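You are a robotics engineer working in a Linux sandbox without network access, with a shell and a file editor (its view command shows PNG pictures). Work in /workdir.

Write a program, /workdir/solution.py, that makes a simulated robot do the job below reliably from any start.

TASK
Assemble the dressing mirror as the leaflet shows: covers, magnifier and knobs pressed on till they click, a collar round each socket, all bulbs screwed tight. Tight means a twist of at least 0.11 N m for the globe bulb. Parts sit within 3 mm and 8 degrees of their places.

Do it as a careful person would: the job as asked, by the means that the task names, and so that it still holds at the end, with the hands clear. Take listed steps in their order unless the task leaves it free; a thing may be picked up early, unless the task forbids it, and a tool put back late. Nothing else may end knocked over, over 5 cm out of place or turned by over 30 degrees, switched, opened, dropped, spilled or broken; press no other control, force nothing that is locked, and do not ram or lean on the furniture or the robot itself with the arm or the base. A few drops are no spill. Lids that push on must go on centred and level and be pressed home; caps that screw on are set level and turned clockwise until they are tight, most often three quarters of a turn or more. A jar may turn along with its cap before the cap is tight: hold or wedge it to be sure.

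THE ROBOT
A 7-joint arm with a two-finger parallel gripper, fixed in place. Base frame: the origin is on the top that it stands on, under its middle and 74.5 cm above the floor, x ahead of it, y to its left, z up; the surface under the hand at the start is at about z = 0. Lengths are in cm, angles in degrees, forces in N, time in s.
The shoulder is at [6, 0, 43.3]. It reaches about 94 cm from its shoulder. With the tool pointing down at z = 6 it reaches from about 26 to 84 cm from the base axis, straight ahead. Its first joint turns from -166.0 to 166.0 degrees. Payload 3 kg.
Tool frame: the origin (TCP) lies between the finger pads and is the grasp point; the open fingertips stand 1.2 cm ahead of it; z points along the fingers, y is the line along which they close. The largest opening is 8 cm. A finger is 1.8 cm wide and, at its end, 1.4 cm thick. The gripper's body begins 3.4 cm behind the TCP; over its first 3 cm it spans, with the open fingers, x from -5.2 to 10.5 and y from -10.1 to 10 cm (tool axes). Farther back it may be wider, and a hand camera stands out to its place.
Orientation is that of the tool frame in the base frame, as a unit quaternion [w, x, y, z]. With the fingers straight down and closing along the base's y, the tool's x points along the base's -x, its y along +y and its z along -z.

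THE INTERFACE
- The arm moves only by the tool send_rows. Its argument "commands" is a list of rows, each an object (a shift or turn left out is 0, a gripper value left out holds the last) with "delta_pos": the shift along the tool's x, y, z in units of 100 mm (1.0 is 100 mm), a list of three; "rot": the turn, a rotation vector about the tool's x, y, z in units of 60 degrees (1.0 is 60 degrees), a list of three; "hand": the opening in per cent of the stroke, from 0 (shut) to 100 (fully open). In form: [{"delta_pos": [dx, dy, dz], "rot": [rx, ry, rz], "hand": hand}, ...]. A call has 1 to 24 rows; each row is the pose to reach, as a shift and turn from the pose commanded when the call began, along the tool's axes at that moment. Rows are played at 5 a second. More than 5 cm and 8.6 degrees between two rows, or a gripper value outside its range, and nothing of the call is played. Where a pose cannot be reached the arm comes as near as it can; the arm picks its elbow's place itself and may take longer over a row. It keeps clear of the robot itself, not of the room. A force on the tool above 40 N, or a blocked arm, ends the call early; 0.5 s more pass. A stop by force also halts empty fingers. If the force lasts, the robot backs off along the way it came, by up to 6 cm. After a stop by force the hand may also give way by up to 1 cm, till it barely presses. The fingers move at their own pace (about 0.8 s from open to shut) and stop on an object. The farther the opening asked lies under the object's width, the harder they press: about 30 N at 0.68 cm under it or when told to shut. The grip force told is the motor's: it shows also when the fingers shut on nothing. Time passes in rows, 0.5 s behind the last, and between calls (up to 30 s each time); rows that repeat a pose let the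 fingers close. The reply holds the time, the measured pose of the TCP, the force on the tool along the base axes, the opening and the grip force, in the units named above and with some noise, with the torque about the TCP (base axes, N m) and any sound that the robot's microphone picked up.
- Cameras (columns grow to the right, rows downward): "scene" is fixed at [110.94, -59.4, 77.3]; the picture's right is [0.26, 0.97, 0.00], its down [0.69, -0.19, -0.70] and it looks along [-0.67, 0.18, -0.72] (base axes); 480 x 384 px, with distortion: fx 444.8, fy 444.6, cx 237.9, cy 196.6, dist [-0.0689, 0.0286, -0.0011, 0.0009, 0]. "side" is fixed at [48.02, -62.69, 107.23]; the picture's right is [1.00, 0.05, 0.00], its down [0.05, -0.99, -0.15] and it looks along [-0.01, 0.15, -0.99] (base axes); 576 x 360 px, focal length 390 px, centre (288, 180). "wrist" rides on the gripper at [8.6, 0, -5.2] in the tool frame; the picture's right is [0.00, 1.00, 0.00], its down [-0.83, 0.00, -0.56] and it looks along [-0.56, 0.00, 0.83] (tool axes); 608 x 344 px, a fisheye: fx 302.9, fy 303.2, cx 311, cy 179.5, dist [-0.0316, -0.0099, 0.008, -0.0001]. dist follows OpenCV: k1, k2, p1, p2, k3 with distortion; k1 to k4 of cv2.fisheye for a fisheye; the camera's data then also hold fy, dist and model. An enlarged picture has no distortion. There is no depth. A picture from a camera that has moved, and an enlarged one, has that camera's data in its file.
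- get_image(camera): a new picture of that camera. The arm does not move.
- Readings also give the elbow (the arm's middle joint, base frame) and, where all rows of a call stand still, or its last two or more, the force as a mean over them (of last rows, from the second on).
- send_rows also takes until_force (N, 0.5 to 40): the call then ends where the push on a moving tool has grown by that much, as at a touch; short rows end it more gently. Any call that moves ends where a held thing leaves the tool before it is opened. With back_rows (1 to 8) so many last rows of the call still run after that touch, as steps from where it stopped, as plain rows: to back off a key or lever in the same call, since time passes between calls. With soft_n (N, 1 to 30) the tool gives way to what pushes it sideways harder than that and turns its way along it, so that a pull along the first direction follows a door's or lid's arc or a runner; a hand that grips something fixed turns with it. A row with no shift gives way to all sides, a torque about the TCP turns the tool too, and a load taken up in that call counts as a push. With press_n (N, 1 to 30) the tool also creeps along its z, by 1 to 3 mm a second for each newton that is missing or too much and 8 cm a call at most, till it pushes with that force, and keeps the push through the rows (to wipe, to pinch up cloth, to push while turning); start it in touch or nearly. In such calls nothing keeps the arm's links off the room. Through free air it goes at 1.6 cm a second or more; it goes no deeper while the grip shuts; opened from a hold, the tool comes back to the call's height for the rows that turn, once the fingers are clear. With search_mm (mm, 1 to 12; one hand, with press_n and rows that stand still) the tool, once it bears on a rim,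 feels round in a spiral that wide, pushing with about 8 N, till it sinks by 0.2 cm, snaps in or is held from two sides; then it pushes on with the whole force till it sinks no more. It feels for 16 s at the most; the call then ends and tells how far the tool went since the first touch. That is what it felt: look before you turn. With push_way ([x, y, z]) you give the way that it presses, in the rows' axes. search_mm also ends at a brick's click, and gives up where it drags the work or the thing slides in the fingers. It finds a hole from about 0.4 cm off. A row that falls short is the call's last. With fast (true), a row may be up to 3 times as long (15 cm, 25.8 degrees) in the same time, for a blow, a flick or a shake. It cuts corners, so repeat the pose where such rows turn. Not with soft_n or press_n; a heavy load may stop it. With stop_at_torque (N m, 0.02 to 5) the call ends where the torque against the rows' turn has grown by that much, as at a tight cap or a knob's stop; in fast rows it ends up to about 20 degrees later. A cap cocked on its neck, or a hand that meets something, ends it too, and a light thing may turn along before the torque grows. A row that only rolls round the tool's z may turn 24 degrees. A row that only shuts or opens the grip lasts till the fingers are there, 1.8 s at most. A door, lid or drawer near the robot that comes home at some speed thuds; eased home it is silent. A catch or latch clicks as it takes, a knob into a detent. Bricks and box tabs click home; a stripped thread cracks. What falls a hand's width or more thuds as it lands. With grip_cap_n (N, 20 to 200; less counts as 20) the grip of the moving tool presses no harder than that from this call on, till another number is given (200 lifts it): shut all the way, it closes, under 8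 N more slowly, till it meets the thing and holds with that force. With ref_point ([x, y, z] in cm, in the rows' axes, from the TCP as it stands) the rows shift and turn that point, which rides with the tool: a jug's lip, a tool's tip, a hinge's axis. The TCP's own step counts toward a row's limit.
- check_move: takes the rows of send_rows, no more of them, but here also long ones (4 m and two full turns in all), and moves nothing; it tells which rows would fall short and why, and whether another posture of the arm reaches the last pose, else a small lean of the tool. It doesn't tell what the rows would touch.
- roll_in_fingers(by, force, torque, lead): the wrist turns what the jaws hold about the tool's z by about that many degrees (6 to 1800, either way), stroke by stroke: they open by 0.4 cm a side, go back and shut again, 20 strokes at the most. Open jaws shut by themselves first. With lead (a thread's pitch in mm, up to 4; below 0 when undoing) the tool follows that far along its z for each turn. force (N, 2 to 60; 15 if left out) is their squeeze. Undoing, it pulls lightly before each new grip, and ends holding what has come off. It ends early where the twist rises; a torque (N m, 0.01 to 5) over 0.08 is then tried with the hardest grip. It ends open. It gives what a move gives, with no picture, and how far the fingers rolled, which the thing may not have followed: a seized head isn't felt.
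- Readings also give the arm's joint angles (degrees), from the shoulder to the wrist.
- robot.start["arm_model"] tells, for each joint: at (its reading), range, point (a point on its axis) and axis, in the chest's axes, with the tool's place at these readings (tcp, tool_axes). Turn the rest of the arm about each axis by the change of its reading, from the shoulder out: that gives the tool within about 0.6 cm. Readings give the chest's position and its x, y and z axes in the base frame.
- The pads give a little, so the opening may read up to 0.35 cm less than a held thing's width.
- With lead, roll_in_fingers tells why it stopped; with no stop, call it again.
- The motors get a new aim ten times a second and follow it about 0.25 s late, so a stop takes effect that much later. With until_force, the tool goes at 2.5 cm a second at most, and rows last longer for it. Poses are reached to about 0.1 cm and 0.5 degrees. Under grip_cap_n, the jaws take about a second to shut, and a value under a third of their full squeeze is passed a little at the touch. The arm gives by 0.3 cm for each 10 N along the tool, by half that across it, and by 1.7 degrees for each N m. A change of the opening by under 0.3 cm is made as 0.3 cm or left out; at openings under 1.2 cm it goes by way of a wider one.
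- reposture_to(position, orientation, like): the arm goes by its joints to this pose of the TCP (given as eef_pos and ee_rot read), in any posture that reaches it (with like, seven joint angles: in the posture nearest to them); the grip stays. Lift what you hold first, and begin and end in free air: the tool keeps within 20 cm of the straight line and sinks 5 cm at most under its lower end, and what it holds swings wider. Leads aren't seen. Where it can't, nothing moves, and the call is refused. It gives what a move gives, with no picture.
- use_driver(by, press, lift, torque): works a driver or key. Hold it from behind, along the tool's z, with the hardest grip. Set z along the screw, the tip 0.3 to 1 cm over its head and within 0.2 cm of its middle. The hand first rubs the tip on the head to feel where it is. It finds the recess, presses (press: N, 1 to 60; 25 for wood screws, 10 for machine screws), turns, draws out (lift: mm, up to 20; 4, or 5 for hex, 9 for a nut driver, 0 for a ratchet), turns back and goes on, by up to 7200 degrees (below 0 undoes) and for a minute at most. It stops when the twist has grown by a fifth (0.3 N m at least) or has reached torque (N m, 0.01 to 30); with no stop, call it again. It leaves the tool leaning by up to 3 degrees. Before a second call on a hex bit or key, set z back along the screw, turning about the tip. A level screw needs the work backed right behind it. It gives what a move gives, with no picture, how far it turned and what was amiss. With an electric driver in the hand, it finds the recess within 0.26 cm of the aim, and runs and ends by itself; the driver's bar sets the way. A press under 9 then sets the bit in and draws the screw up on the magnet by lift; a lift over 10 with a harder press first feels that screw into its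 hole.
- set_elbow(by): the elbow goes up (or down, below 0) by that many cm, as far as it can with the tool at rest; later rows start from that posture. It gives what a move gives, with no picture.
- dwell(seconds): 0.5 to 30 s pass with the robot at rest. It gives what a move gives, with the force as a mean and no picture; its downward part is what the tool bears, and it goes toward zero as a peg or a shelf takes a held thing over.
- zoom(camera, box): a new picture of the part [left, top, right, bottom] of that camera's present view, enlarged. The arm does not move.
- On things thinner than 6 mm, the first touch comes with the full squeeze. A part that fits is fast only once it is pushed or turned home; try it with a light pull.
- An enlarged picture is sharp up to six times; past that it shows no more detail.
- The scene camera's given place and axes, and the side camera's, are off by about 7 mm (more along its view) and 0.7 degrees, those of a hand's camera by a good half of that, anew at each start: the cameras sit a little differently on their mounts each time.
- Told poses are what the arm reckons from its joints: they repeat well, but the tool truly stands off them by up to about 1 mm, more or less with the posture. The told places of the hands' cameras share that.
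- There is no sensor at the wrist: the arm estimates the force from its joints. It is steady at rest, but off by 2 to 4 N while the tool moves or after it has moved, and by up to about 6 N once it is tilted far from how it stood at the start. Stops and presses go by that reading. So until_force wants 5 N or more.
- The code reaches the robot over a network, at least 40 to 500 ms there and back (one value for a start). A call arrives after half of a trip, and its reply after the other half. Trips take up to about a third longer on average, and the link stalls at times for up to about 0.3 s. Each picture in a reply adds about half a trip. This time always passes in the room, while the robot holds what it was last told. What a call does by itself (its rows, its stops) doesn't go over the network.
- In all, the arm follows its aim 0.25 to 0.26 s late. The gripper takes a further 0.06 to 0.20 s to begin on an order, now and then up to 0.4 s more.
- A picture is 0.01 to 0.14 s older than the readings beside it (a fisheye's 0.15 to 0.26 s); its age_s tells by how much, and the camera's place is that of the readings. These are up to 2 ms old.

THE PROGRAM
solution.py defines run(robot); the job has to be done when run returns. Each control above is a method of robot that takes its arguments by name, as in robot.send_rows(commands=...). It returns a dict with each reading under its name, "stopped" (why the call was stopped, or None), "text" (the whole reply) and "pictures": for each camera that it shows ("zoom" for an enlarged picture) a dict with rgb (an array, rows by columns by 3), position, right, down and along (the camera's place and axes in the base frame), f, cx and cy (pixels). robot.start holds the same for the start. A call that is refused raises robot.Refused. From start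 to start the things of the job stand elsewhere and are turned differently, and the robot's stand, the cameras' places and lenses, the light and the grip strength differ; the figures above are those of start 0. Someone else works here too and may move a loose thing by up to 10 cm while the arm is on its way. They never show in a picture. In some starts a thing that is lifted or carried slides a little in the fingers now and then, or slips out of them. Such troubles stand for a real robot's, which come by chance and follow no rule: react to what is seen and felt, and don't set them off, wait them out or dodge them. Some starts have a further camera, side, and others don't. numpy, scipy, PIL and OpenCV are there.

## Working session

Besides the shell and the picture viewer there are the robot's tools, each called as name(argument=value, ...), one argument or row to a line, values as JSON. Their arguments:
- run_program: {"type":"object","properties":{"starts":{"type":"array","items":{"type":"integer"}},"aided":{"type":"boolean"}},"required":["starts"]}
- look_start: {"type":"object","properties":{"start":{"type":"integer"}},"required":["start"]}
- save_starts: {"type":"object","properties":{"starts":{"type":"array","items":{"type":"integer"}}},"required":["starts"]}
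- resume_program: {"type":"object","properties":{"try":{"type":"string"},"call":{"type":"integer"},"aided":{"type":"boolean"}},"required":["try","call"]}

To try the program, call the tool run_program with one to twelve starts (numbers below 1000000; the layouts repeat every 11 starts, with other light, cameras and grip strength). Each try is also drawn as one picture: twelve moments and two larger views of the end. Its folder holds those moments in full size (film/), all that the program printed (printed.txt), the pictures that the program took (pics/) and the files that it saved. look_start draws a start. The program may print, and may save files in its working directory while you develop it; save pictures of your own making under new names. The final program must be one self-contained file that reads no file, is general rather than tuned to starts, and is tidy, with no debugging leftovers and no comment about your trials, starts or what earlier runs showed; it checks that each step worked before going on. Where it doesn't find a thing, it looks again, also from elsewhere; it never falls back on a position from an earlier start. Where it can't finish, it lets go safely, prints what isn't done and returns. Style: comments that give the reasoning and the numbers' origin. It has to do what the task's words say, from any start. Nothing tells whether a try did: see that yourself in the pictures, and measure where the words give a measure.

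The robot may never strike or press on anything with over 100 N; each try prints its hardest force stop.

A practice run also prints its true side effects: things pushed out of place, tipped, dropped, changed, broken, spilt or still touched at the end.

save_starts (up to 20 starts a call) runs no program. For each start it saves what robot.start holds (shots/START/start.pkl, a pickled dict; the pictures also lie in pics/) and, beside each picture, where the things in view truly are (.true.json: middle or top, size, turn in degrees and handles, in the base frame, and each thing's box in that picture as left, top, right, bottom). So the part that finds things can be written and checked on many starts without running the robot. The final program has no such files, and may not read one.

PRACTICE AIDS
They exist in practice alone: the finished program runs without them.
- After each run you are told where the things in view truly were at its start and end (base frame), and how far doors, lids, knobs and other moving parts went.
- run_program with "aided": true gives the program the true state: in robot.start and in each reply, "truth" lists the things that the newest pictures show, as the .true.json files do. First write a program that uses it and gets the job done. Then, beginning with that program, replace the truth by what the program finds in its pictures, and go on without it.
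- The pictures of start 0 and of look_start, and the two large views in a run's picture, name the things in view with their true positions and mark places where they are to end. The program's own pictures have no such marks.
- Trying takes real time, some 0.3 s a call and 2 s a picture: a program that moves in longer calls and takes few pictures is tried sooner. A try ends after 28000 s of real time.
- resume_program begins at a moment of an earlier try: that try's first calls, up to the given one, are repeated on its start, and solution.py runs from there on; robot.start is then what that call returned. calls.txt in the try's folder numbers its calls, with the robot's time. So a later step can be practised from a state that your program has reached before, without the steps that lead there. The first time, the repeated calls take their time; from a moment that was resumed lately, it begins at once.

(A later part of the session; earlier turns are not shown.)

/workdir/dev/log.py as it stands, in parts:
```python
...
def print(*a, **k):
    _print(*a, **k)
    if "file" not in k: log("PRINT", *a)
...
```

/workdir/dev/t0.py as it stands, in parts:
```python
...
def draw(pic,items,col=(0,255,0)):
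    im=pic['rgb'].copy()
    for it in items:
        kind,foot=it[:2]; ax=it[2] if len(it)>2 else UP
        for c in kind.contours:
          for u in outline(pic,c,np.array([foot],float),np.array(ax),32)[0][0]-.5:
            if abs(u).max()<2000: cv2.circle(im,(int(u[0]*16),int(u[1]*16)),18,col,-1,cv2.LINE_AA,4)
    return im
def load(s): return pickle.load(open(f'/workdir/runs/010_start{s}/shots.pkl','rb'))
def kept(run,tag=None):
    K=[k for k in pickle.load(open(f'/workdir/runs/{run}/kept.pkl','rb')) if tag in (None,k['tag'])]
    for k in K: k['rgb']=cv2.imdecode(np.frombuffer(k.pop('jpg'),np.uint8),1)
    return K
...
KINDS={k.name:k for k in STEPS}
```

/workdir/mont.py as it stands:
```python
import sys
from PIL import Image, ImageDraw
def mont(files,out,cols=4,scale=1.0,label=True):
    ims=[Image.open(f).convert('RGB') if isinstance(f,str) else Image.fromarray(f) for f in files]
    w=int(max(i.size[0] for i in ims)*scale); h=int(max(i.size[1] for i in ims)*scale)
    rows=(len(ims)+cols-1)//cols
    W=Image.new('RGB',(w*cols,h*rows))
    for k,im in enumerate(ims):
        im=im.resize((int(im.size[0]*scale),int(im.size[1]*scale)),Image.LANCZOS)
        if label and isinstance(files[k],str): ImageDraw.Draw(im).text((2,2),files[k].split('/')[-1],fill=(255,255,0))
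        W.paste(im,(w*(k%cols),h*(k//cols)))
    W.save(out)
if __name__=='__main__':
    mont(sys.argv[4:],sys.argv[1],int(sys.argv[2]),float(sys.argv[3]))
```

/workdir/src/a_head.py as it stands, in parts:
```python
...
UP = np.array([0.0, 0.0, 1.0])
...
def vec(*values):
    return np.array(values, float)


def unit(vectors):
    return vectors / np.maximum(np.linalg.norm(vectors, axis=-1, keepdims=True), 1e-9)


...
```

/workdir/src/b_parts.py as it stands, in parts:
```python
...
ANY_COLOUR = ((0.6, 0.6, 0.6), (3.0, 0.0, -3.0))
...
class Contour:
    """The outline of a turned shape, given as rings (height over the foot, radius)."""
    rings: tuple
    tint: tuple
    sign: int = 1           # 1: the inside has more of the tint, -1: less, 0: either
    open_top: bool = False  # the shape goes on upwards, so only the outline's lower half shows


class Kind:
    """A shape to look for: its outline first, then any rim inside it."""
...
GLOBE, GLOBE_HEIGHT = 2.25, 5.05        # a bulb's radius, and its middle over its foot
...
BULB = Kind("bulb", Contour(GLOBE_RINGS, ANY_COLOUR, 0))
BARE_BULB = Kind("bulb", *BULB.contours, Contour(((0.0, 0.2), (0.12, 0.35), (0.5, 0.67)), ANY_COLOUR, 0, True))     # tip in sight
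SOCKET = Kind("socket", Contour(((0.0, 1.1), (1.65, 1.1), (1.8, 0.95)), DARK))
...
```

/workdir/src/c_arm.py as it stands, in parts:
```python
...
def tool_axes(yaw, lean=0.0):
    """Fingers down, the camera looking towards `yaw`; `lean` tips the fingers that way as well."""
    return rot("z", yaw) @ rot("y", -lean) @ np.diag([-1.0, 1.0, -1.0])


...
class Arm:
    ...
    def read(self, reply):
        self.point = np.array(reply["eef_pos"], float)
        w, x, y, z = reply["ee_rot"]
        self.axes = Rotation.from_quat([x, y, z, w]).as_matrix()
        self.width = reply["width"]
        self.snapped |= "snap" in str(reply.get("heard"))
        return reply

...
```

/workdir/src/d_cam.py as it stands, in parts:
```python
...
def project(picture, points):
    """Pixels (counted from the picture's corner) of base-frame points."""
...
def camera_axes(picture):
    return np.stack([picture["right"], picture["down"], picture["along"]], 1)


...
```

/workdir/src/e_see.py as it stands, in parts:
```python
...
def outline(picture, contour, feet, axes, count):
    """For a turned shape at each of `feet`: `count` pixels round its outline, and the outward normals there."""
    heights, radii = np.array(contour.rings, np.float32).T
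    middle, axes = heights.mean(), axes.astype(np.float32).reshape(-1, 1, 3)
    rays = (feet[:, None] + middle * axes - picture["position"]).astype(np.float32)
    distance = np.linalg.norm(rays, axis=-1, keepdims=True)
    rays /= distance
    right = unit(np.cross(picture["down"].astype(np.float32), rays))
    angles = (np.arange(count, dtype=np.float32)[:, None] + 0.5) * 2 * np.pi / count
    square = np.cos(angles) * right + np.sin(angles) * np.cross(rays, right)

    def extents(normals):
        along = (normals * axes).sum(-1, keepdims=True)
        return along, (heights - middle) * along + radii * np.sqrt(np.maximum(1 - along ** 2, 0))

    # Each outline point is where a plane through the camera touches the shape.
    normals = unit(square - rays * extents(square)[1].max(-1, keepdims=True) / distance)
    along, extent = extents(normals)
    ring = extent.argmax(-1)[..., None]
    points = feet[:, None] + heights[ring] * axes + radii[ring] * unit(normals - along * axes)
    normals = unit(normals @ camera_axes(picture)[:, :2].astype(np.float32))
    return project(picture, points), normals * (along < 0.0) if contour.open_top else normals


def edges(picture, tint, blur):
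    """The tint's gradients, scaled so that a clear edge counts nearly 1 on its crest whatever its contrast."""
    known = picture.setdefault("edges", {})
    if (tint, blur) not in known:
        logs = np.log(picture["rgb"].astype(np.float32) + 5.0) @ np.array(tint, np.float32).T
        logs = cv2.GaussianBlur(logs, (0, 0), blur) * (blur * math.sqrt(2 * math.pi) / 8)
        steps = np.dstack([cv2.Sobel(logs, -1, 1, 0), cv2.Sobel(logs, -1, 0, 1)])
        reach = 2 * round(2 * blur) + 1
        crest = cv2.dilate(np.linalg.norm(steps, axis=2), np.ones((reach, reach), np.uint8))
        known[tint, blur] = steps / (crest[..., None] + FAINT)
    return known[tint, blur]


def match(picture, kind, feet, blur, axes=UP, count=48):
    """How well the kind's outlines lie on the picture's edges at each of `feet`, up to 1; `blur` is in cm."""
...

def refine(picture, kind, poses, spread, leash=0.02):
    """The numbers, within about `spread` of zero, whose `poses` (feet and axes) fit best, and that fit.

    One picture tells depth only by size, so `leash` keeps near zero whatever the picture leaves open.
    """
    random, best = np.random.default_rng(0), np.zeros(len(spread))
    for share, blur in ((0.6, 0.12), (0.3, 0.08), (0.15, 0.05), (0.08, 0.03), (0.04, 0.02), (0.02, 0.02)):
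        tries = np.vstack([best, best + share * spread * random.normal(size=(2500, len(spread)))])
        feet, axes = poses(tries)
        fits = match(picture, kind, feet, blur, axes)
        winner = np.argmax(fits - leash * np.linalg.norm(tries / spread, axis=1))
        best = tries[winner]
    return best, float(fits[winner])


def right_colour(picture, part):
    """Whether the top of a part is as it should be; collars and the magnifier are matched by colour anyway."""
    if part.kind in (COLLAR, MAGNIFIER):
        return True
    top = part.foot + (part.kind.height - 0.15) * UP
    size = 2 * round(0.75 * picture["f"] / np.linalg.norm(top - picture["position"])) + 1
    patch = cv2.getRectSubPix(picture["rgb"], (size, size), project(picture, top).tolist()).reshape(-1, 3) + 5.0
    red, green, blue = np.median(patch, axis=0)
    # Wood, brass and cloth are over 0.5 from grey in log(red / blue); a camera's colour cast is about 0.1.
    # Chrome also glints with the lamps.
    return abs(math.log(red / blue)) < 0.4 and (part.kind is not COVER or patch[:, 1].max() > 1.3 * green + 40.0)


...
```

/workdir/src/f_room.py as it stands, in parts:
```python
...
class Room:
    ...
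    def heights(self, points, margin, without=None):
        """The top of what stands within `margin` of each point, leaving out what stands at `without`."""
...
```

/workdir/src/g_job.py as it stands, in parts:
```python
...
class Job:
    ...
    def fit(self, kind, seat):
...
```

```bash
cd /workdir && sed -n 9,34p runs/014_start14/log.txt | cut -c1-170 | sed 's/stopped in row//; s/send //'; echo;  sed -n 9,36p runs/014_start16/log.txt | cut -c1-170 | sed 's/stopped in row//; s/send //'
cat > dev/u5.py <<'E'
exec(open('/workdir/dev/t0.py').read())
ims=[]
for s,idx in ((14,(0,1,2,3)),(16,(0,1,2,3)),(15,(0,1))):
    K=kept(f'014_start{s}','grip')
    for i in idx:
        k=K[i]; kind=KINDS[k['kind']]
        im=draw(k,[(kind,k['point']+k['axes']@k['foot'],k['axes']@tool_axes(0,k['lean']).T@UP)],(255,0,0))
        ims.append(np.clip(im[40:-40,40:-40]*1.3,0,255).astype(np.uint8))
mont(ims,'pics/u5.png',4,0.6)
E
python3 dev/u5.py
```

```text
  48.0 #37 survey [ 40.06 -11.5 ] bul78 bul77 bul56 bul51 bul45 bul44 mag63 col68 col68 col67 col67 col62 col59 kno73 kno66 cov49 cov49
  48.0 #38 PLAN cover r 40.7 lean 0.0 turn 0
  54.0 #40 close cover [ 43.41 -15.94   0.8 ] 0.64 moved [0.03 0.17 0.  ]
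  59.1 #42     {'until_force': 7.0} p [ 43.43 -15.99   2.34] F [-0.2  0.1  0.3] w 3.0 ff 0.0    
  60.1 #43     {'grip_cap_n': 40} p [ 43.43 -15.99   2.34] F [-0.2  0.2  0.4] w 1.68 ff 31.1    
  61.8 #44 held [-0.02  0.    1.54] joints [-17.  35.   0. 146.  30.  -0. -95.]
  65.8 #47 adjust [51.01 18.91 48.5 ] 7 
  67.9 #49 grip [-0.43  0.15  0.57  8.73 -0.8 ] [0.15 0.25] SLID
  70.3 #50 lined (-5.0, 8.6, 3.2) turn 0 lean 8.7 seat pose [40.95 20.27  5.23] off [0.   0.02] joints [ 14.  37.  20. 149.  37. -16. -55.]
  72.4 #51     {'until_force': 6.0} p [40.89 20.28  5.25] F [-0.1 -0.7 -0.7] w 1.68 ff 31.2   6: TOUCH  
  74.2 #52     {'press_n': 15.0} p [40.8  20.23  4.86] F [-7.3 -5.1 13.6] w 1.71 ff 31.8    
  76.0 #53     {'press_n': 23.0} p [40.87 20.3   4.56] F [-6.2 -2.3 23.3] w 1.71 ff 31.6    
  77.9 #54     {'press_n': 30.0} p [40.88 20.3   4.56] F [-7.4 -2.9 27.3] w 1.71 ff 30.7    
  81.3 #58 adjust [51.01 18.93 48.45] 7 
  83.6 #60 grip [ 0.63  0.03  0.42  3.08 -0.08] [0.01 0.1 ] SLID
  86.1 #61 lined (-5.0, 8.6, 3.2) turn 0 lean 11.8 seat pose [41.16 20.73  5.73] off [ 0.01 -0.03] joints [  5.  40.  30. 148.  44. -21. -65.]
  87.9 #62     {'until_force': 6.0} p [41.22 20.7   5.63] F [-1.5 -0.1 -0.2] w 1.71 ff 31.2    
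  89.7 #63     {'press_n': 15.0} p [41.24 20.75  5.21] F [-1.4 -0.7 14.4] w 1.71 ff 30.9    
  91.5 #64     {'press_n': 23.0} p [41.41 20.95  4.59] F [-1.   2.1 21.3] w 1.71 ff 31.2    
  93.4 #65     {'press_n': 30.0} p [41.41 20.95  4.59] F [-2.5  1.8 29.8] w 1.71 ff 30.7    
  96.9 #69 adjust [51.02 18.92 48.48] 6 
  99.4 #71 grip [ 0.41 -0.06 -0.46  1.52 -0.04] [0.03 0.08] 
 102.2 #72 lined (-5.0, 8.6, 3.2) turn 0 lean 11.8 seat pose [41.17 20.72  5.73] off [-0.03  0.03] joints [ -1.  43.  38. 146.  56. -24. -78.]
 104.0 #73     {'until_force': 6.0} p [41.17 20.75  5.61] F [-0.4 -0.1  0.5] w 1.71 ff 30.6    
 105.8 #74     {'press_n': 15.0} p [41.21 20.7   4.58] F [-3.4 -0.2 15.4] w 1.71 ff 30.8    
 107.7 #75     {'press_n': 23.0} p [41.21 20.71  4.58] F [-4.8 -0.3 24.1] w 1.71 ff 31.3    

  47.3 #33 close cover [ 14.79 -49.37   0.8 ] 0.68 moved [-0.05 -0.05  0.  ]
  51.7 #35     {'until_force': 7.0} p [ 14.79 -49.38   2.38] F [0.2 0.6 1.1] w 3.04 ff 0.0    
  52.6 #36     {'grip_cap_n': 40} p [ 14.79 -49.37   2.38] F [0.3 0.7 1.1] w 1.72 ff 29.9    
  54.2 #37 held [-0.01  0.    1.58] joints [-76.  40.  -2. 130.   8.  10. -88.]
  57.7 #40 adjust [ 44.84 -38.64   2.17] 7 
  59.6 #42 grip [-0.57  0.03  0.45 -3.13 -0.35] [0.14 0.21] SLID
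  61.9 #43 lined (-5.0, 8.6, 3.2) turn 0 lean -3.1 seat pose [ 39.   -30.29   5.26] off [-0.06  0.01] joints [-33.  35.  -6. 140.  11.   8. -51.]
  63.8 #44     {'until_force': 6.0} p [ 39.01 -30.32   5.39] F [-2.1  0.7  0.8] w 1.72 ff 30.1   7: TOUCH  
  65.6 #45     {'press_n': 15.0} p [ 38.97 -30.43   4.98] F [-7.4  1.5 13. ] w 1.72 ff 29.7    
  67.3 #46     {'press_n': 23.0} p [ 38.99 -30.37   4.67] F [-7.8  4.2 22.7] w 1.72 ff 30.2    
  68.3 #47     {'press_n': 30.0} p [ 39.07 -30.42   4.55] F [-1.5  1.4  1.6] w 1.72 ff 29.8   3: the force on the tool passed its limit at 64 N (the re
  71.3 #51 adjust [ 44.86 -38.63   2.13] 6 
  73.2 #53 grip [-0.69 -0.08  0.33 -1.5   0.12] [0.16 0.17] 
  75.8 #54 lined (-5.0, 8.6, 3.2) turn 0 lean -3.1 seat pose [ 39.03 -30.28   5.26] off [-0.02  0.03] joints [-33.  35.  -6. 140.  10.   8. -50.]
  77.6 #55     {'until_force': 6.0} p [ 39.03 -30.29   5.07] F [-1.4  3.4  0.7] w 1.72 ff 30.5    
  78.6 #56     {'press_n': 15.0} p [ 38.98 -30.26   4.52] F [-0.7  2.5 -0.5] w 1.72 ff 30.1   3: the force on the tool passed its limit at 40 N (the re
  80.0 #57     {'press_n': 23.0} p [ 38.99 -30.29   4.52] F [-1.3  2.4  0.1] w 1.72 ff 29.8   5: the force on the tool passed its limit at 40 N (the re
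  81.6 #58     {'press_n': 30.0} p [ 39.06 -30.28   4.52] F [-2.   1.2 -0.4] w 1.72 ff 30.1   6: the force on the tool passed its limit at 48 N (the re
  84.6 #62 adjust [ 44.86 -38.64   2.17] 6 
  86.6 #64 grip [-0.82 -0.09  0.5  -1.8  -0.15] [0.15 0.19] 
  89.1 #65 lined (-5.0, 8.6, 3.2) turn 0 lean -3.1 seat pose [ 39.02 -30.29   5.26] off [0.05 0.04] joints [-34.  35.  -6. 140.   9.   8. -50.]
  91.1 #66     {'until_force': 6.0} p [ 39.   -30.32   5.15] F [0.6 0.3 2.1] w 1.72 ff 29.8    
  92.4 #67     {'press_n': 15.0} p [ 38.92 -30.35   4.55] F [-1.2  2.  -1.5] w 1.72 ff 30.0   4: the force on the tool passed its limit at 48 N (the re
  93.8 #68     {'press_n': 23.0} p [ 39.01 -30.31   4.52] F [-1.9  1.6 -2.7] w 1.72 ff 30.0   5: the force on the tool passed its limit at 40 N (the re
  94.4 #69     {'press_n': 30.0} p [ 39.   -30.3    4.51] F [0.2 0.2 0. ] w 1.72 ff 30.7   1: the force on the tool passed its limit at 40 N (the readi
  95.6 #70 PRINT Trying again: the cover does not go onto its stud.
 101.9 #72     {'until_force': 7.0} p [ 14.25 -49.44   2.55] F [-1.3  1.9  2.1] w 1.72 ff 30.4    
 104.4 #75 PLAN cover r 50.1 lean 0.0 turn 0
```

View /workdir/pics/u5.png

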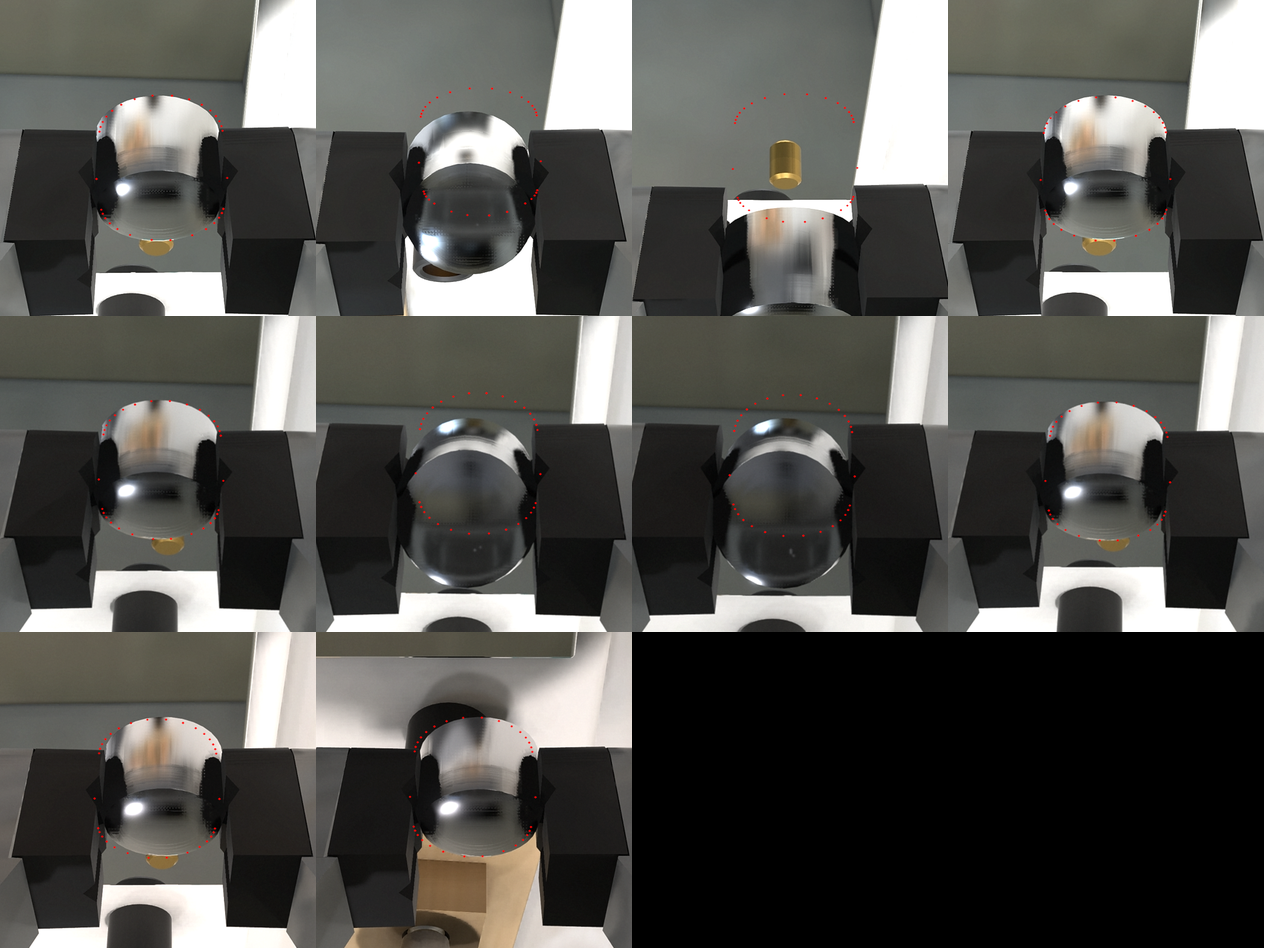

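```bash
cd /workdir && awk '/PLAN bulb/{f=1} f' runs/014_start18/log.txt | cut -c1-250 | sed 's/stopped in row//; s/send //' | head -48
```

```text
 409.7 #255 PLAN bulb r 68.4 lean 0.0 turn 0
 414.1 #257 close bulb [ 64.95 -34.69   0.8 ] 0.73 moved [-0.03 -0.07  0.  ]
 419.4 #259     {'until_force': 7.0} p [ 64.94 -34.72   5.84] F [ 0.7  0.7 -0.1] w 5.69 ff 0.0    
 421.2 #260     {'grip_cap_n': 25} p [ 64.96 -34.71   5.86] F [ 0.8  0.7 -0.1] w 4.3 ff 25.1    
 422.9 #261 held [0.01 0.   5.06] joints [-10.  57. -23.  89.  30.  40. -39.]
 426.8 #264 adjust [ 39.91 -39.44 351.48] 6 
 429.2 #266 grip [-0.35  0.04  0.3   1.87  5.36] [0.14 0.37] SLID
 432.1 #267 lined (-10.5, 7.8, 2.8) turn 0 lean 1.9 seat pose [ 30.4  -29.69   8.13] off [-0.03 -0.02] joints [-32.  24.  -8. 151.  54.   5. -85.]
 434.1 #268     {'until_force': 6.0} p [ 30.34 -29.8    9.49] F [0.3 0.5 0.5] w 4.27 ff 24.7   7: TOUCH  
 443.6 #269     {'press_n': 10.0, 'search_mm': 4} p [ 30.25 -29.88   9.07] F [ 0.5  1.5 -0.2] w 4.27 ff 24.6   6: it sank and bears again, or is held from two sides; the commanded pose is now the measured one  the tool went since t
 519.6 #272     roll {'by': 1300, 'force': 15, 'torque': 0.3, 'lead': 2.8} p [ 30.59 -29.93   7.87] F [ 0.8  0.6 -0.1] w 6.5 ff 0.0  the twist at the wrist rose to the torque asked for  stops so far: 1, the hardest at 40 N | fingers rolled: 1059.0 | 
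 523.2 #275 seated bulb [-0.12  0.28] 0.49
 523.2 #275 PRINT Trying again: the bulb is not in its place.
 530.5 #282 survey [ 67.8  -55.75] bul52 bul74 bul71 bul49 bul46
 535.7 #288 survey [ 71.36 -32.01] bul74 bul46 bul74 bul44 bul41
 535.7 #289 PLAN bulb r 73.2 lean 0.0 turn 0
 540.3 #291 close bulb [ 65.54 -42.68   0.8 ] 0.72 moved [ 0.   -0.05  0.  ]
 546.0 #293     {'until_force': 7.0} p [ 65.51 -42.71   5.85] F [0.4 1.3 0.4] w 5.71 ff 0.0    
 547.8 #294     {'grip_cap_n': 25} p [ 65.52 -42.71   5.86] F [0.4 1.2 0.5] w 4.3 ff 24.8    
 549.6 #295 held [-0.02  0.    5.06] joints [-23.  63. -18.  74.  22.  47. -38.]
 553.6 #298 adjust [ 39.77 -39.23 350.92] 5 
 555.9 #300 grip [-0.02  0.05  0.13 -4.25 -3.53] [0.35 0.37] 
 558.9 #301     {} p [ 30.56 -29.79  11.18] F [ 0.3  0.5 -0.9] w 4.25 ff 25.1   4: the force on the tool passed its limit at 83 N (the readings are from after the stop); the commanded pose is now the measured one  
 558.9 #301 PRINT Trying again: the arm was stopped over the frame.
 565.9 #303     {'until_force': 7.0} p [ 65.57 -42.7    5.54] F [1.1 1.3 0.1] w 4.25 ff 24.7    
 572.0 #311 survey [ 67.5  -55.81] bul41 bul74 bul47 bul43 bul38
 577.0 #317 survey [ 71.28 -32.11] bul74 bul43 bul47 bul42 bul36
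 577.0 #318 PLAN bulb r 73.7 lean 0.0 turn 0
 581.5 #320 close bulb [ 65.51 -43.35   0.8 ] 0.22 moved [-0.47 -0.45  0.  ]
 584.6 #326 survey [ 65.98 -42.9 ] bul59 bul49 bul43 bul43
 584.6 #326 PRINT Trying again: the bulb is not where it was seen.
 590.6 #333 survey [ 67.5  -55.81] bul49 bul75 bul45 bul41 bul37
 595.6 #339 survey [ 71.28 -32.11] bul75 bul41 bul47 bul41
 595.6 #340 PLAN bulb r 76.8 lean 0.0 turn 0
 600.0 #342 close bulb [ 74.9  -33.91   0.8 ] 0.55 moved [-0.04 -0.03  0.  ]
 605.6 #344     {'until_force': 7.0} p [ 74.85 -33.9    5.86] F [1.1 0.9 0.9] w 5.71 ff 0.1    
 607.2 #345     {'grip_cap_n': 25} p [ 74.85 -33.9    5.88] F [1.1 0.8 0.9] w 4.3 ff 25.0    
 608.9 #346 held [-0.06 -0.    5.08] joints [-17.  71. -15.  57.  18.  54. -24.]
 613.3 #349 adjust [ 39.78 -39.2  350.94] 5 
 615.6 #351 grip [-0.03  0.07  0.13 -2.7  -3.31] [0.36 0.37] 
 618.7 #352     {} p [ 30.49 -29.78  11.2 ] F [ 0.7  0.5 -1.7] w 4.27 ff 25.3   4: the force on the tool passed its limit at 67 N (the readings are from after the stop); the commanded pose is now the measured one  
 618.7 #352 PRINT Trying again: the arm was stopped over the frame.
 625.9 #354     {'until_force': 7.0} p [ 74.86 -33.87   5.59] F [ 0.3  0.3 -0.1] w 4.27 ff 25.0    
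 632.0 #362 survey [ 67.51 -55.78] bul100 bul74 bul47 bul45 bul38
 637.0 #368 survey [ 71.29 -32.08] bul74 bul45 bul44
 637.0 #369 PLAN bulb r 78.7 lean 15.0 turn -391
 641.9 #371 close bulb [ 66.17 -50.66   0.8 ] 0.5 moved [-0.04 -0.04  0.  ]
 647.7 #373     {'until_force': 7.0} p [ 66.25 -50.72   6.08] F [0.9 1.7 0. ] w 5.66 ff 0.1    
```

View /workdir/runs/014_start18/film.png

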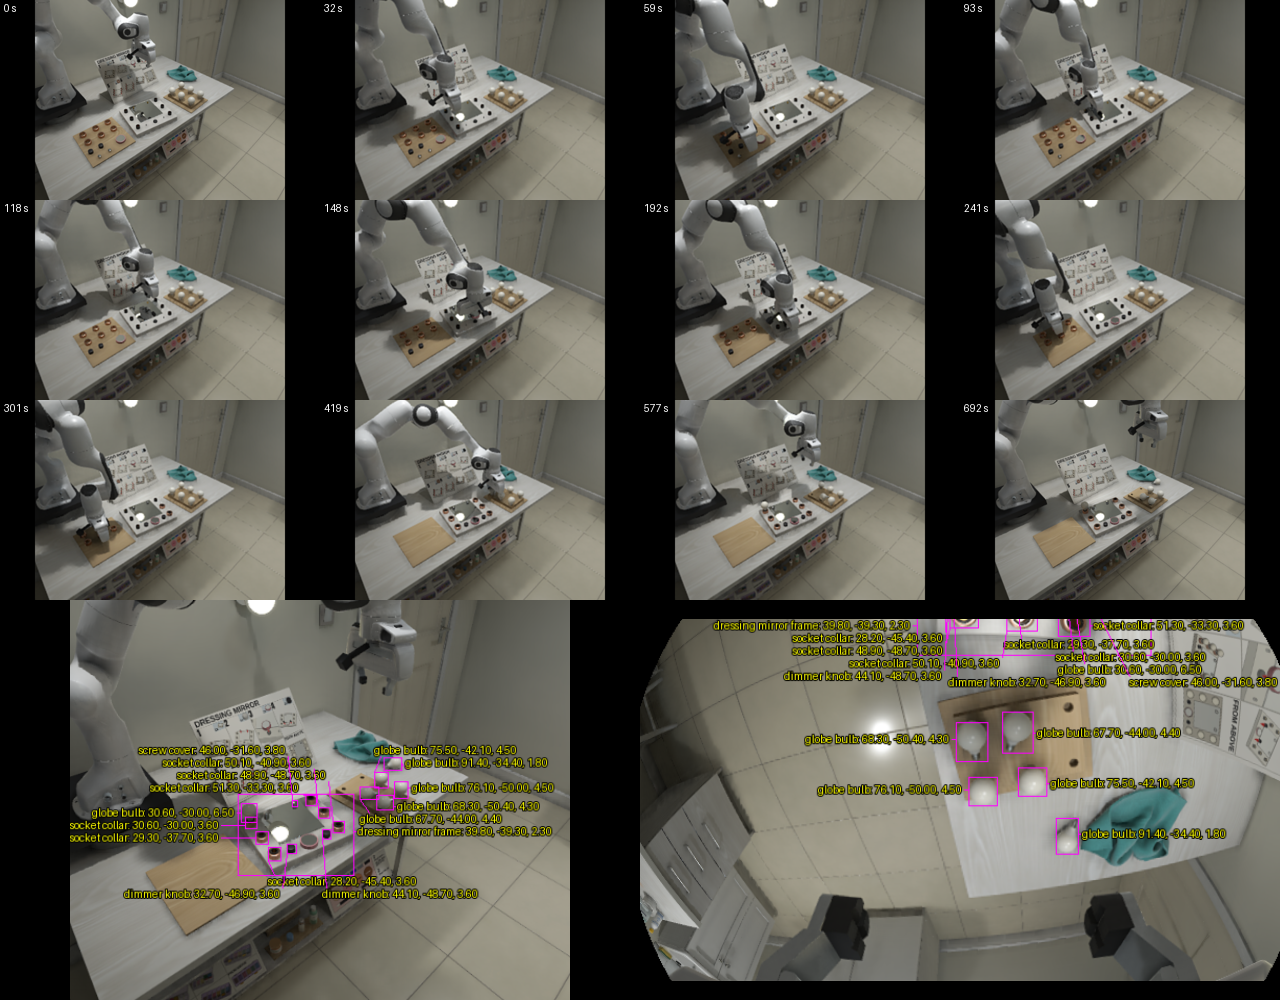

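```bash
cd /workdir && f(){ grep -B$2 -A$3 "$4" runs/014_start$1/log.txt | cut -c1-190 | sed 's/stopped in row//; s/send //'; echo; }; f 14 4 4 "met something"; f 17 5 7 "stopped on its way"; python3 dev/stat.py 014 | grep -v cov; for s in 11 12 13 14 15 16 17 18 19 20 21; do echo -n "$s: "; grep held runs/014_start$s/log.txt | grep joints | sed 's/.*joints//' | sed -n '1p;8p;$p' | tr -s ' ' | tr '\n' ' '; echo; done
```

```text
 273.4 #179 seated knob [0.02 0.02] 0.6
 273.4 #180 PLAN collar r 21.6 lean 0.0 turn 0
 278.4 #182 close collar [26.56 -6.61  0.8 ] 0.55 moved [0.   0.03 0.  ]
 282.7 #184     {'until_force': 7.0} p [26.68 -6.61  4.22] F [ 0.3 -1.  -0.5] w 4.79 ff 0.1   SHORT 
 282.7 #184 PRINT Trying again: the fingers met something beside the collar.
 284.6 #186    check: would fall short: row 8, 9 (row 8: joint 6 at its end (1 is at the shoulder); short by 2.0 cm and 0.0 degrees;
 284.6 #187    check: would fall short: row 14, 15 (row 14: joint 6 at its end (1 is at the shoulder); short by 2.0 cm and 0.0 degre
 284.6 #188 PLAN collar r 21.6 lean 0.0 turn -90
 290.8 #190 close collar [26.55 -6.61  0.8 ] 0.58 moved [-0.01  0.    0.  ]

 394.0 #223 close collar [  8.52 -31.29   0.8 ] 0.56 moved [-0.03  0.03  0.  ]
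 399.6 #225     {'until_force': 7.0} p [  8.52 -31.26   2.42] F [-1.  -1.8  1.1] w 4.8 ff 0.1    
 401.3 #226     {'grip_cap_n': 40} p [  8.52 -31.26   2.42] F [-1.  -1.8  1.2] w 3.5 ff 28.7    
 403.1 #227 held [ 0.   -0.    1.62] joints [-88.  33.   4. 161.   9. -14. -98.]
 405.4 #229     {} p [ 18.49 -32.71   7.8 ] F [-1.4 -2.3  0.8] w 2.51 ff 0.1   7: the held thing left the tool; the commanded pose is now the measured one  
 405.4 #229 PRINT Trying again: the arm was stopped on its way.
 411.9 #237 survey [ 18.53 -32.72] bul74 bul74 bul53 bul51 bul45 bul43 col67
 416.1 #239 PLAN collar r 33.7 lean 0.0 turn 0
 419.4 #241 close collar [ 11.9 -33.1   0.8] 0.58 moved [-0.01  0.07  0.  ]
 424.7 #243     {'until_force': 7.0} p [ 11.86 -33.12   2.43] F [-1.  -0.7  1.2] w 4.8 ff 0.1    
 426.4 #244     {'grip_cap_n': 40} p [ 11.85 -33.11   2.43] F [-0.7 -0.8  1.7] w 3.43 ff 28.9    
 428.2 #245 held [-0.05  0.    1.63] joints [ -83.   33.    8.  157.   25.  -11. -106.]
 431.7 #248 adjust [ 44.65 -33.28   5.62] 5 

014_start15 kno -5.8,-8.6 t 0 n 5  z 0.45 srch [ 0.05 -0.05] snap 23.0 [ 0.11 -0.07] seen [0.04 0.04] 0.6
014_start15 bul 10.5,7.8 t 0 n 5  z 1.5 srch [-0.01  0.01] snap None None seen [0.07 0.05] 0.51
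014_start16 kno -5.8,-8.6 t 0 n 5 SLID z 0.12 srch None snap 23.0 [0.15 0.  ] seen [ 0.01 -0.  ] 0.66
014_start16 kno 5.8,-8.6 t 0 n 3  z 0.85 srch [-0.03  0.06] snap 23.0 [-0.01  0.06] seen [0.03 0.03] 0.61
014_start16 bul 10.5,-7.8 t 0 n 2 SLID z 1.28 srch [-0.04  0.05] snap None None seen [ 0.04 -0.09] 0.47
014_start17 bul 10.5,7.8 t 0 n 5 SLID z 0.98 srch None snap None None seen [0.02 0.13] 0.53
014_start17 bul 10.5,-7.8 t 0 n 2 SLID z 0.99 srch None snap None None seen [0.06 0.1 ] 0.52
014_start18 bul -10.5,7.8 t 0 n 6 SLID z 1.36 srch [-0.12 -0.21] snap None None seen [-0.16  0.26] 0.49
014_start19 bul 10.5,-7.8 t 0 n 2 SLID z 1.04 srch None snap None None seen [-0.    0.12] 0.52
014_start20 bul 10.5,-7.8 t 0 n 2 SLID z 1.14 srch [-0.08 -0.05] snap None None seen [-0.07 -0.08] 0.54
11:  [-74. 39. -3. 132. 14. 9. -91.]  [-62. 34. 1. 148. 14. -2. -76.]  [-31. 78. -6. 51. 10. 27. -4.] 
12:  [-79. 40. -5. 129. 16. 12. -95.]  [ -22. 77. -61. 120. 93. 58. -137.] 
13:  [ 46. -51. -141. 127. -74. 30. -36.]  [ 45. -52. -134. 141. -94. 34. -8.]  [ 119. -90. -128. 52. -83. 31. 32.] 
14:  [-17. 35. 0. 146. 30. -0. -95.]  [-20. 34. 15. 160. 34. -16. -89.]  [20. 72. 3. 63. -6. 20. 3.] 
15:  [ 39. 36. -11. 143. 78. 7. -136.]  [ 40. 35. 14. 150. 63. -9. -100.]  [ 56. 77. 10. 54. -17. 25. 8.] 
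16:  [-76. 40. -2. 130. 8. 10. -88.]  [-64. 34. 0. 146. 4. -1. -70.]  [-30. 78. -4. 55. 10. 14. -5.] 
17:  [-76. 36. -1. 142. 9. 3. -92.]  [-88. 35. 5. 170. 7. -25. -96.]  [-29. 83. -0. 44. 1. 20. -1.] 
18:  [-71. 38. -6. 137. 31. 7. -99.]  [ -81. 34. 7. 151. 40. -6. -107.]  [-27. 68. -18. 68. 28. 32. -14.] 
19:  [ 46. -51. -142. 127. -74. 29. -34.]  [ 45. -49. -136. 149. -104. 32. 5.]  [ 130. -93. -142. 38. -65. 20. 25.] 
20:  [ 42. -49. -141. 135. -82. 28. -33.]  [ 48. -55. -131. 145. -100. 39. 0.]  [ 122. -93. -129. 46. -88. 23. 36.] 
21:  [ 40. -50. -142. 127. -74. 29. -37.]  [ 45. -51. -141. 127. -74. 31. -31.] 
```

```bash
cd /workdir && python3 - <<'E'
import pickle,glob,numpy as np
np.set_printoptions(precision=0,suppress=True,linewidth=200)
for s in range(11):
    d=pickle.load(open(f'shots/{s}/start.pkl','rb'))
    print(s,np.array(d['eef_pos']),np.array(d['joint angles']),np.array(d['elbow']))
print([ (j['range']) for j in d['arm_model']['joints']] if 'joints' in d['arm_model'] else d['arm_model'].keys())
E
head -3 runs/014_start13/calls.txt | cut -c1-300; ls runs/014_start13
```

```text
0 [ 33. -35.  26.] [-51.   0.  -0. 149.   0.  32. -52.] [11. -7. 75.]
1 [ 53. -12.  29.] [-13.   2.  -1. 140.  -0.  38. -14.] [15. -2. 75.]
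2 [48. -7. 27.] [ 41.  -6. -52. 151.  -9.  33.  -3.] [12. -4. 75.]
3 [47. 11. 29.] [ 12.  -7.   3. 150.   0.  36.  14.] [10.  1. 76.]
4 [47. 13. 29.] [ 14.  -7.   3. 150.   1.  37.  17.] [10.  1. 76.]
5 [ 37. -32.  29.] [-46.  -4.   0. 148.   0.  36. -46.] [10. -5. 75.]
6 [ 49. -24.  25.] [-33.   9.   4. 139.  -1.  33. -28.] [17. -6. 73.]
7 [ 25. -43.  32.] [-66.  -4.  -0. 141.   0.  43. -66.] [ 8. -5. 75.]
8 [ 36. -29.  33.] [-44. -14.  -0. 150.   0.  44. -44.] [ 6. -0. 76.]
9 [ 12. -49.  31.] [-82.   2.  -1. 136.   0.  42. -83.] [ 7. -9. 75.]
10 [ 14. -37.  30.] [-77. -17.  -1. 159.  -0.  38. -78.] [ 6.  1. 76.]
dict_keys(['at', 'range', 'point', 'axis', 'slides', 'tcp', 'tool_axes'])
1 1.0 s send_rows
2 8.1 s send_rows
3 8.3 s check_move
calls.txt
film
film.png
kept.pkl
log.txt
pics
printed.txt
solution.py
```

```bash
cd /workdir && python3 - <<'E'
p='src/e_see.py'; s=open(p).read()
a=s.index("def refine("); b=s.index("def right_colour")
s=s[:a]+'''def refine(picture, kind, poses, spread, blur=0.05):
    """The numbers, within about `spread` of zero, whose `poses` (feet and axes) fit best, and that fit.

    Reflections make false optima, so the twelve best of each round breed the next. One picture tells depth only by
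    size, so a slight pull keeps near zero whatever it leaves open.
    """
    random, best = np.random.default_rng(0), np.zeros((1, len(spread)))
    for share, sharper in ((0.7, 1.0), (0.2, 0.8), (0.1, 0.6), (0.04, 0.5)):
        parents = np.resize(best, (4000, len(spread)))
        tries = np.vstack([best, parents + share * spread * random.normal(size=parents.shape)])
        feet, axes = poses(tries)
        fits = match(picture, kind, feet, blur * sharper, axes)
        order = np.argsort(0.02 * np.linalg.norm(tries / spread, axis=1) - fits)
        best = tries[order[:12]]
    return best[0], float(fits[order[0]])


'''+s[b:]
open(p,'w').write(s)
E
cat > dev/u6.py <<'E'
exec(open('/workdir/dev/t0.py').read())
from multiprocessing import Pool
def one(run):
    out=[]
    for i,k in enumerate(kept(run,'grip')):
        kind0=KINDS[k['kind']]
        kind,pivot=(BARE_BULB,GLOBE_HEIGHT) if kind0 is BULB else (kind0,kind0.height*.7)
        middle=k['foot']+pivot*tool_axes(0.0,k['lean']).T@UP; middle[1]=0
        def in_room(v):
            lean,roll=np.radians(k['lean']+v[:,3]),np.radians(v[:,4])
            axes=np.stack([-np.sin(lean)*np.cos(roll),np.sin(roll),-np.cos(lean)*np.cos(roll)],1)
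            return k['point']+(middle+v[:,:3]-pivot*axes)@k['axes'].T, axes@k['axes'].T
        roll=4 if kind0 is BULB else .5
        v0,f0=refine(k,kind,in_room,vec(.07,.06,.07,1,roll/4))
        v,f=refine(k,kind,in_room,vec(.35,.06,.4,7,roll))
        F=in_room(v[None])[0][0]
        out.append((run,i,kind.name,k['lean'],f0,f,v,k['axes'].T@(F-k['point'])-k['foot']))
    return out
runs=sorted(p.split('/')[-2] for p in glob.glob('/workdir/runs/01[234]*/kept.pkl') if '014_start12' not in p)
R=sum(Pool(2).map(one,runs),[])
pickle.dump(R,open('/workdir/dev/u6.pkl','wb'))
for name in KINDS:
    r=[x for x in R if x[2]==name]
    print(name,len(r),'unmoved',np.percentile([x[4] for x in r],[0,10,50]),'moved',np.percentile([x[5] for x in r],[0,10,50]),'foot med',np.median([x[7] for x in r],0),'90%',np.percentile([abs(x[7]) for x in r],90,0))
for x in R:
    if x[5]>x[4]+.04 or x[4]<.27: print(x[0],x[1],x[2],round(x[3]),round(x[4],2),round(x[5],2),x[6],x[7])
E
time OMP_NUM_THREADS=1 python3 dev/u6.py
```

```text
cover 34 unmoved [0.04 0.25 0.48] moved [0.15 0.45 0.49] foot med [-0.03  0.    0.  ] 90% [0.2  0.08 0.13]
magnifier 13 unmoved [0.4  0.41 0.45] moved [0.41 0.42 0.46] foot med [ 0.06 -0.01 -0.03] 90% [0.11 0.05 0.09]
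knob 26 unmoved [0.11 0.54 0.66] moved [0.52 0.55 0.66] foot med [-0.05  0.02  0.02] 90% [0.11 0.08 0.1 ]
collar 78 unmoved [0.3  0.49 0.56] moved [0.44 0.5  0.56] foot med [-0.02  0.02  0.02] 90% [0.08 0.07 0.07]
bulb 76 unmoved [0.13 0.32 0.4 ] moved [0.29 0.36 0.4 ] foot med [ 0.06  0.01 -0.04] 90% [0.27 0.12 0.2 ]
012_start4 1 cover 0 0.45 0.5 [-0.03  0.01 -0.   -2.17  0.13] [-0.06  0.   -0.  ]
012_start7 7 collar 0 0.3 0.48 [-0.03 -0.03  0.38 -0.12  0.03] [-0.04 -0.03  0.38]
013_start7 2 bulb 0 0.13 0.46 [ 0.37 -0.05  0.26 14.49 -0.25] [ 1.64 -0.02  0.1 ]
014_start11 1 cover 0 0.48 0.52 [-0.03 -0.02  0.05 -0.71  0.88] [-0.04 -0.04  0.05]
014_start14 1 cover 9 0.08 0.37 [-0.16 -0.01 -0.62 -7.98 -0.19] [-0.28 -0.17 -0.61]
014_start14 2 cover 12 0.04 0.15 [0.22 0.07 0.18 1.26 0.09] [0.24 0.03 0.18]
014_start16 1 cover -3 0.18 0.46 [-0.81 -0.   -0.16  0.15  0.53] [-0.8  -0.05 -0.16]
014_start16 2 cover -3 0.16 0.45 [-0.78  0.02 -0.16  0.55  0.51] [-0.77 -0.02 -0.15]
014_start16 6 knob 0 0.11 0.55 [-0.06 -0.04  0.66 -1.6   0.29] [-0.09 -0.04  0.66]
014_start16 9 collar 0 0.48 0.54 [-0.05 -0.05  0.02  0.21  0.74] [-0.05 -0.06  0.02]
014_start17 14 bulb 15 0.32 0.4 [-0.07  0.03  0.08  4.56  1.01] [ 0.32 -0.06 -0.04]
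014_start18 11 bulb 0 0.14 0.38 [-0.35  0.03  0.3  -4.   -3.88] [-0.7   0.38  0.28]
014_start19 16 bulb 40 0.16 0.29 [-0.13  0.   -0.15 -4.    1.77] [-0.41 -0.15  0.07]
real	1m51.563s
user	3m25.218s
sys	0m6.358s
```

```bash
cd /workdir && cat > dev/u7.py <<'E'
exec(open('/workdir/dev/t0.py').read())
R={(x[0],x[1]):x for x in pickle.load(open('/workdir/dev/u6.pkl','rb'))}
ims=[]
for run,i in (('013_start7',2),('014_start18',11),('014_start19',16),('014_start17',14),('014_start16',16),('014_start20',16),('014_start15',14),('014_start11',11)):
    k=kept(run,'grip')[i]; x=R[run,i]; v=x[6]
    lean,roll=np.radians(k['lean']+v[3]),np.radians(v[4])
    A=k['axes']@vec(-np.sin(lean)*np.cos(roll),np.sin(roll),-np.cos(lean)*np.cos(roll))
    F=k['point']+k['axes']@(k['foot']+x[7]); print(run,i,k['lean'],np.array(x[4:6]),v,x[7])
    c=project(k,F+1.3*UP).astype(int)
    im=draw(k,[(BARE_BULB,k['point']+k['axes']@k['foot'])],(255,0,0))
    im=draw(dict(k,rgb=im),[(BARE_BULB,F,A)])
    ims.append(np.clip(im[c[1]-110:c[1]+110,c[0]-110:c[0]+110]*1.3,0,255).astype(np.uint8))
mont(ims,'pics/u7.png',4,1.4)
E
python3 dev/u7.py
```

```text
013_start7 2 0.0 [0.13 0.46] [ 0.37 -0.05  0.26 14.49 -0.25] [ 1.64 -0.02  0.1 ]
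014_start18 11 0.0 [0.14 0.38] [-0.35  0.03  0.3  -4.   -3.88] [-0.7   0.38  0.28]
014_start19 16 40.0 [0.16 0.29] [-0.13  0.   -0.15 -4.    1.77] [-0.41 -0.15  0.07]
014_start17 14 15.0 [0.32 0.4 ] [-0.07  0.03  0.08  4.56  1.01] [ 0.32 -0.06 -0.04]
014_start16 16 0.0 [0.48 0.48] [-0.03 -0.04 -0.09  0.69 -1.11] [ 0.03  0.06 -0.09]
014_start20 16 40.0 [0.36 0.37] [ 0.04 -0.09 -0.04  3.05 -0.74] [ 0.24 -0.03 -0.22]
014_start15 14 15.0 [0.46 0.47] [-0.12  0.1   0.05 -0.96  1.27] [-0.2  -0.01  0.07]
014_start11 11 0.0 [0.37 0.37] [ 0.04  0.02 -0.05 -1.07  0.87] [-0.05 -0.06 -0.05]
```

View /workdir/pics/u7.png

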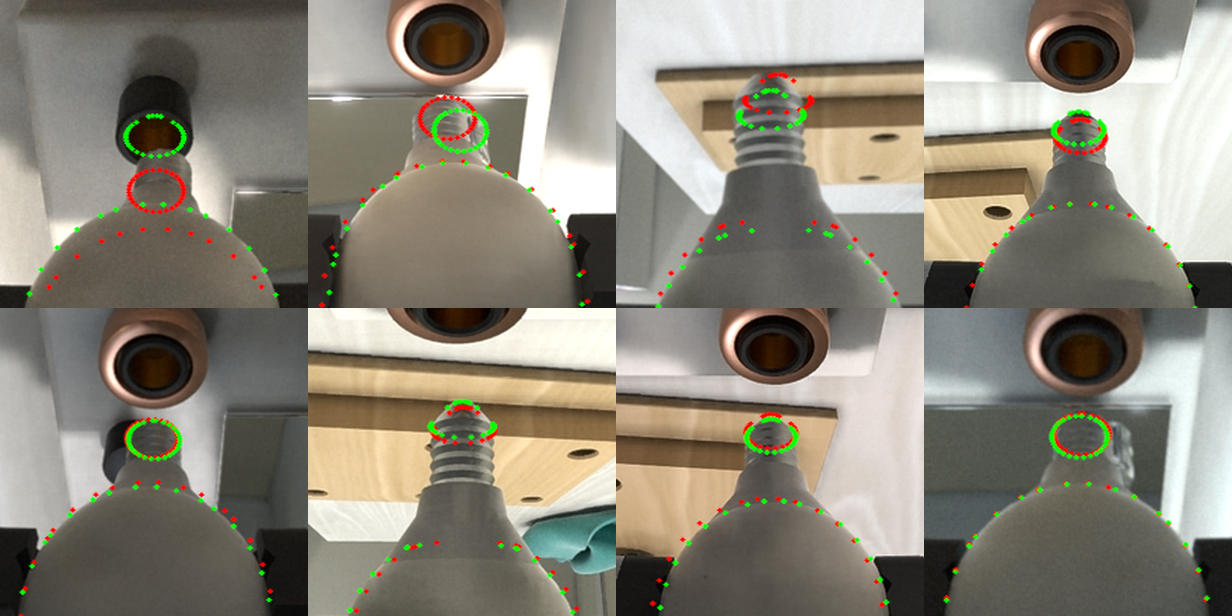

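```bash
cd /workdir && python3 - <<'E'
p='src/b_parts.py'; s=open(p).read()
s=s.replace("""    open_top: bool = False  # the shape goes on upwards, so only the outline's lower half shows
""","""    shows: str = "all"      # of a piece of a longer shape only the "tip" or the "flanks" are edges
""")
s=s.replace("""BARE_BULB = Kind("bulb", *BULB.contours, Contour(((0.0, 0.2), (0.12, 0.35), (0.5, 0.67)), ANY_COLOUR, 0, True))     # tip in sight""",
"""BARE_BULB = Kind("bulb", *BULB.contours, Contour(((0.0, 0.2), (0.12, 0.35), (0.5, 0.67)), ANY_COLOUR, 0, "tip"),
                 Contour(((0.5, 0.66), (1.7, 0.66)), ANY_COLOUR, 0, "flanks"))""")
open(p,'w').write(s)
p='src/e_see.py'; s=open(p).read()
a=s.index("    angles = (np.arange(count"); b=s.index("def edges(")
s=s[:a]+'''    turns = (np.arange(count, dtype=np.float32)[:, None] + 0.5) / count

    def extents(normals):
        along = (normals * axes).sum(-1, keepdims=True)
        return along, (heights - middle) * along + radii * np.sqrt(np.maximum(1 - along ** 2, 0))

    if contour.shows == "flanks":
        normals = unit(np.cross(axes, rays)) * np.sign(turns - 0.5)
        points = feet[:, None] + (heights[0] + 2 * turns % 1 * np.ptp(heights)) * axes + radii[0] * normals
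    else:
        # Each outline point is where a plane through the camera touches the shape.
        square = np.cos(2 * np.pi * turns) * right + np.sin(2 * np.pi * turns) * np.cross(rays, right)
        normals = unit(square - rays * extents(square)[1].max(-1, keepdims=True) / distance)
        along, extent = extents(normals)
        ring = extent.argmax(-1)[..., None]
        points = feet[:, None] + heights[ring] * axes + radii[ring] * unit(normals - along * axes)
        if contour.shows == "tip":
            normals = normals * (along < 0.0)
    return project(picture, points), unit(normals @ camera_axes(picture)[:, :2].astype(np.float32))


'''+s[b:]
open(p,'w').write(s)
p='dev/u6.py'; s=open(p).read()
s=s.replace("roll=4 if kind0 is BULB else .5","roll=2.5 if kind0 is BULB else .5").replace("vec(.35,.06,.4,7,roll)","vec(.35,.06,.4,4,roll)")
s=s.replace("        kind0=KINDS[k['kind']]\n","        kind0=KINDS[k['kind']]\n        if len(sys.argv)>1 and kind0.name not in sys.argv: continue\n")
s=s.replace("    print(name,len(r)","    if r: print(name,len(r)")
open(p,'w').write(s)
E
OMP_NUM_THREADS=1 python3 dev/u6.py bulb; python3 dev/u7.py
```

```text
bulb 76 unmoved [0.13 0.34 0.41] moved [0.21 0.36 0.42] foot med [ 0.07  0.01 -0.04] 90% [0.24 0.13 0.21]
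013_start7 2 bulb 0 0.13 0.47 [ 0.35 -0.04  0.27  1.2  -3.01] [0.46 0.22 0.27]
014_start13 11 bulb 0 0.37 0.42 [-0.    0.01 -0.05 -0.84  1.49] [-0.07 -0.12 -0.06]
014_start17 11 bulb 0 0.35 0.39 [-0.01  0.05  0.02  5.22  0.69] [ 0.45 -0.01 -0.  ]
014_start17 14 bulb 15 0.39 0.47 [-0.08  0.03  0.08  4.59  1.  ] [ 0.31 -0.06 -0.04]
014_start17 16 bulb 33 0.34 0.39 [ 0.    0.01 -0.11  3.44  1.34] [ 0.25 -0.11 -0.28]
014_start18 11 bulb 0 0.24 0.33 [-0.35  0.04  0.3   3.26  3.25] [-0.06 -0.25  0.29]
014_start18 12 bulb 0 0.18 0.23 [-0.03  0.05  0.14 -1.29 -3.33] [-0.14  0.34  0.13]
014_start18 13 bulb 0 0.19 0.26 [-0.03  0.08  0.13 -3.13 -3.55] [-0.3   0.39  0.11]
014_start18 14 bulb 15 0.21 0.21 [-0.03  0.06 -0.    0.73 -0.91] [ 0.04  0.14 -0.02]
014_start19 15 bulb 25 0.38 0.43 [ 0.06  0.02 -0.19  1.18  1.07] [ 0.15 -0.07 -0.24]
014_start19 16 bulb 40 0.28 0.36 [ 0.02  0.04 -0.25  2.73  3.1 ] [ 0.19 -0.23 -0.41]
013_start7 2 0.0 [0.13 0.47] [ 0.35 -0.04  0.27  1.2  -3.01] [0.46 0.22 0.27]
014_start18 11 0.0 [0.24 0.33] [-0.35  0.04  0.3   3.26  3.25] [-0.06 -0.25  0.29]
014_start19 16 40.0 [0.28 0.36] [ 0.02  0.04 -0.25  2.73  3.1 ] [ 0.19 -0.23 -0.41]
014_start17 14 15.0 [0.39 0.47] [-0.08  0.03  0.08  4.59  1.  ] [ 0.31 -0.06 -0.04]
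014_start16 16 0.0 [0.47 0.48] [-0.01 -0.04 -0.09  0.81 -1.1 ] [ 0.06  0.06 -0.1 ]
014_start20 16 40.0 [0.38 0.39] [ 0.02 -0.09 -0.03  3.72 -0.79] [ 0.26 -0.02 -0.25]
014_start15 14 15.0 [0.48 0.5 ] [-0.1   0.1   0.04 -1.    1.23] [-0.18 -0.01  0.06]
014_start11 11 0.0 [0.35 0.36] [ 0.03  0.02 -0.04 -1.03  0.59] [-0.06 -0.04 -0.04]
```

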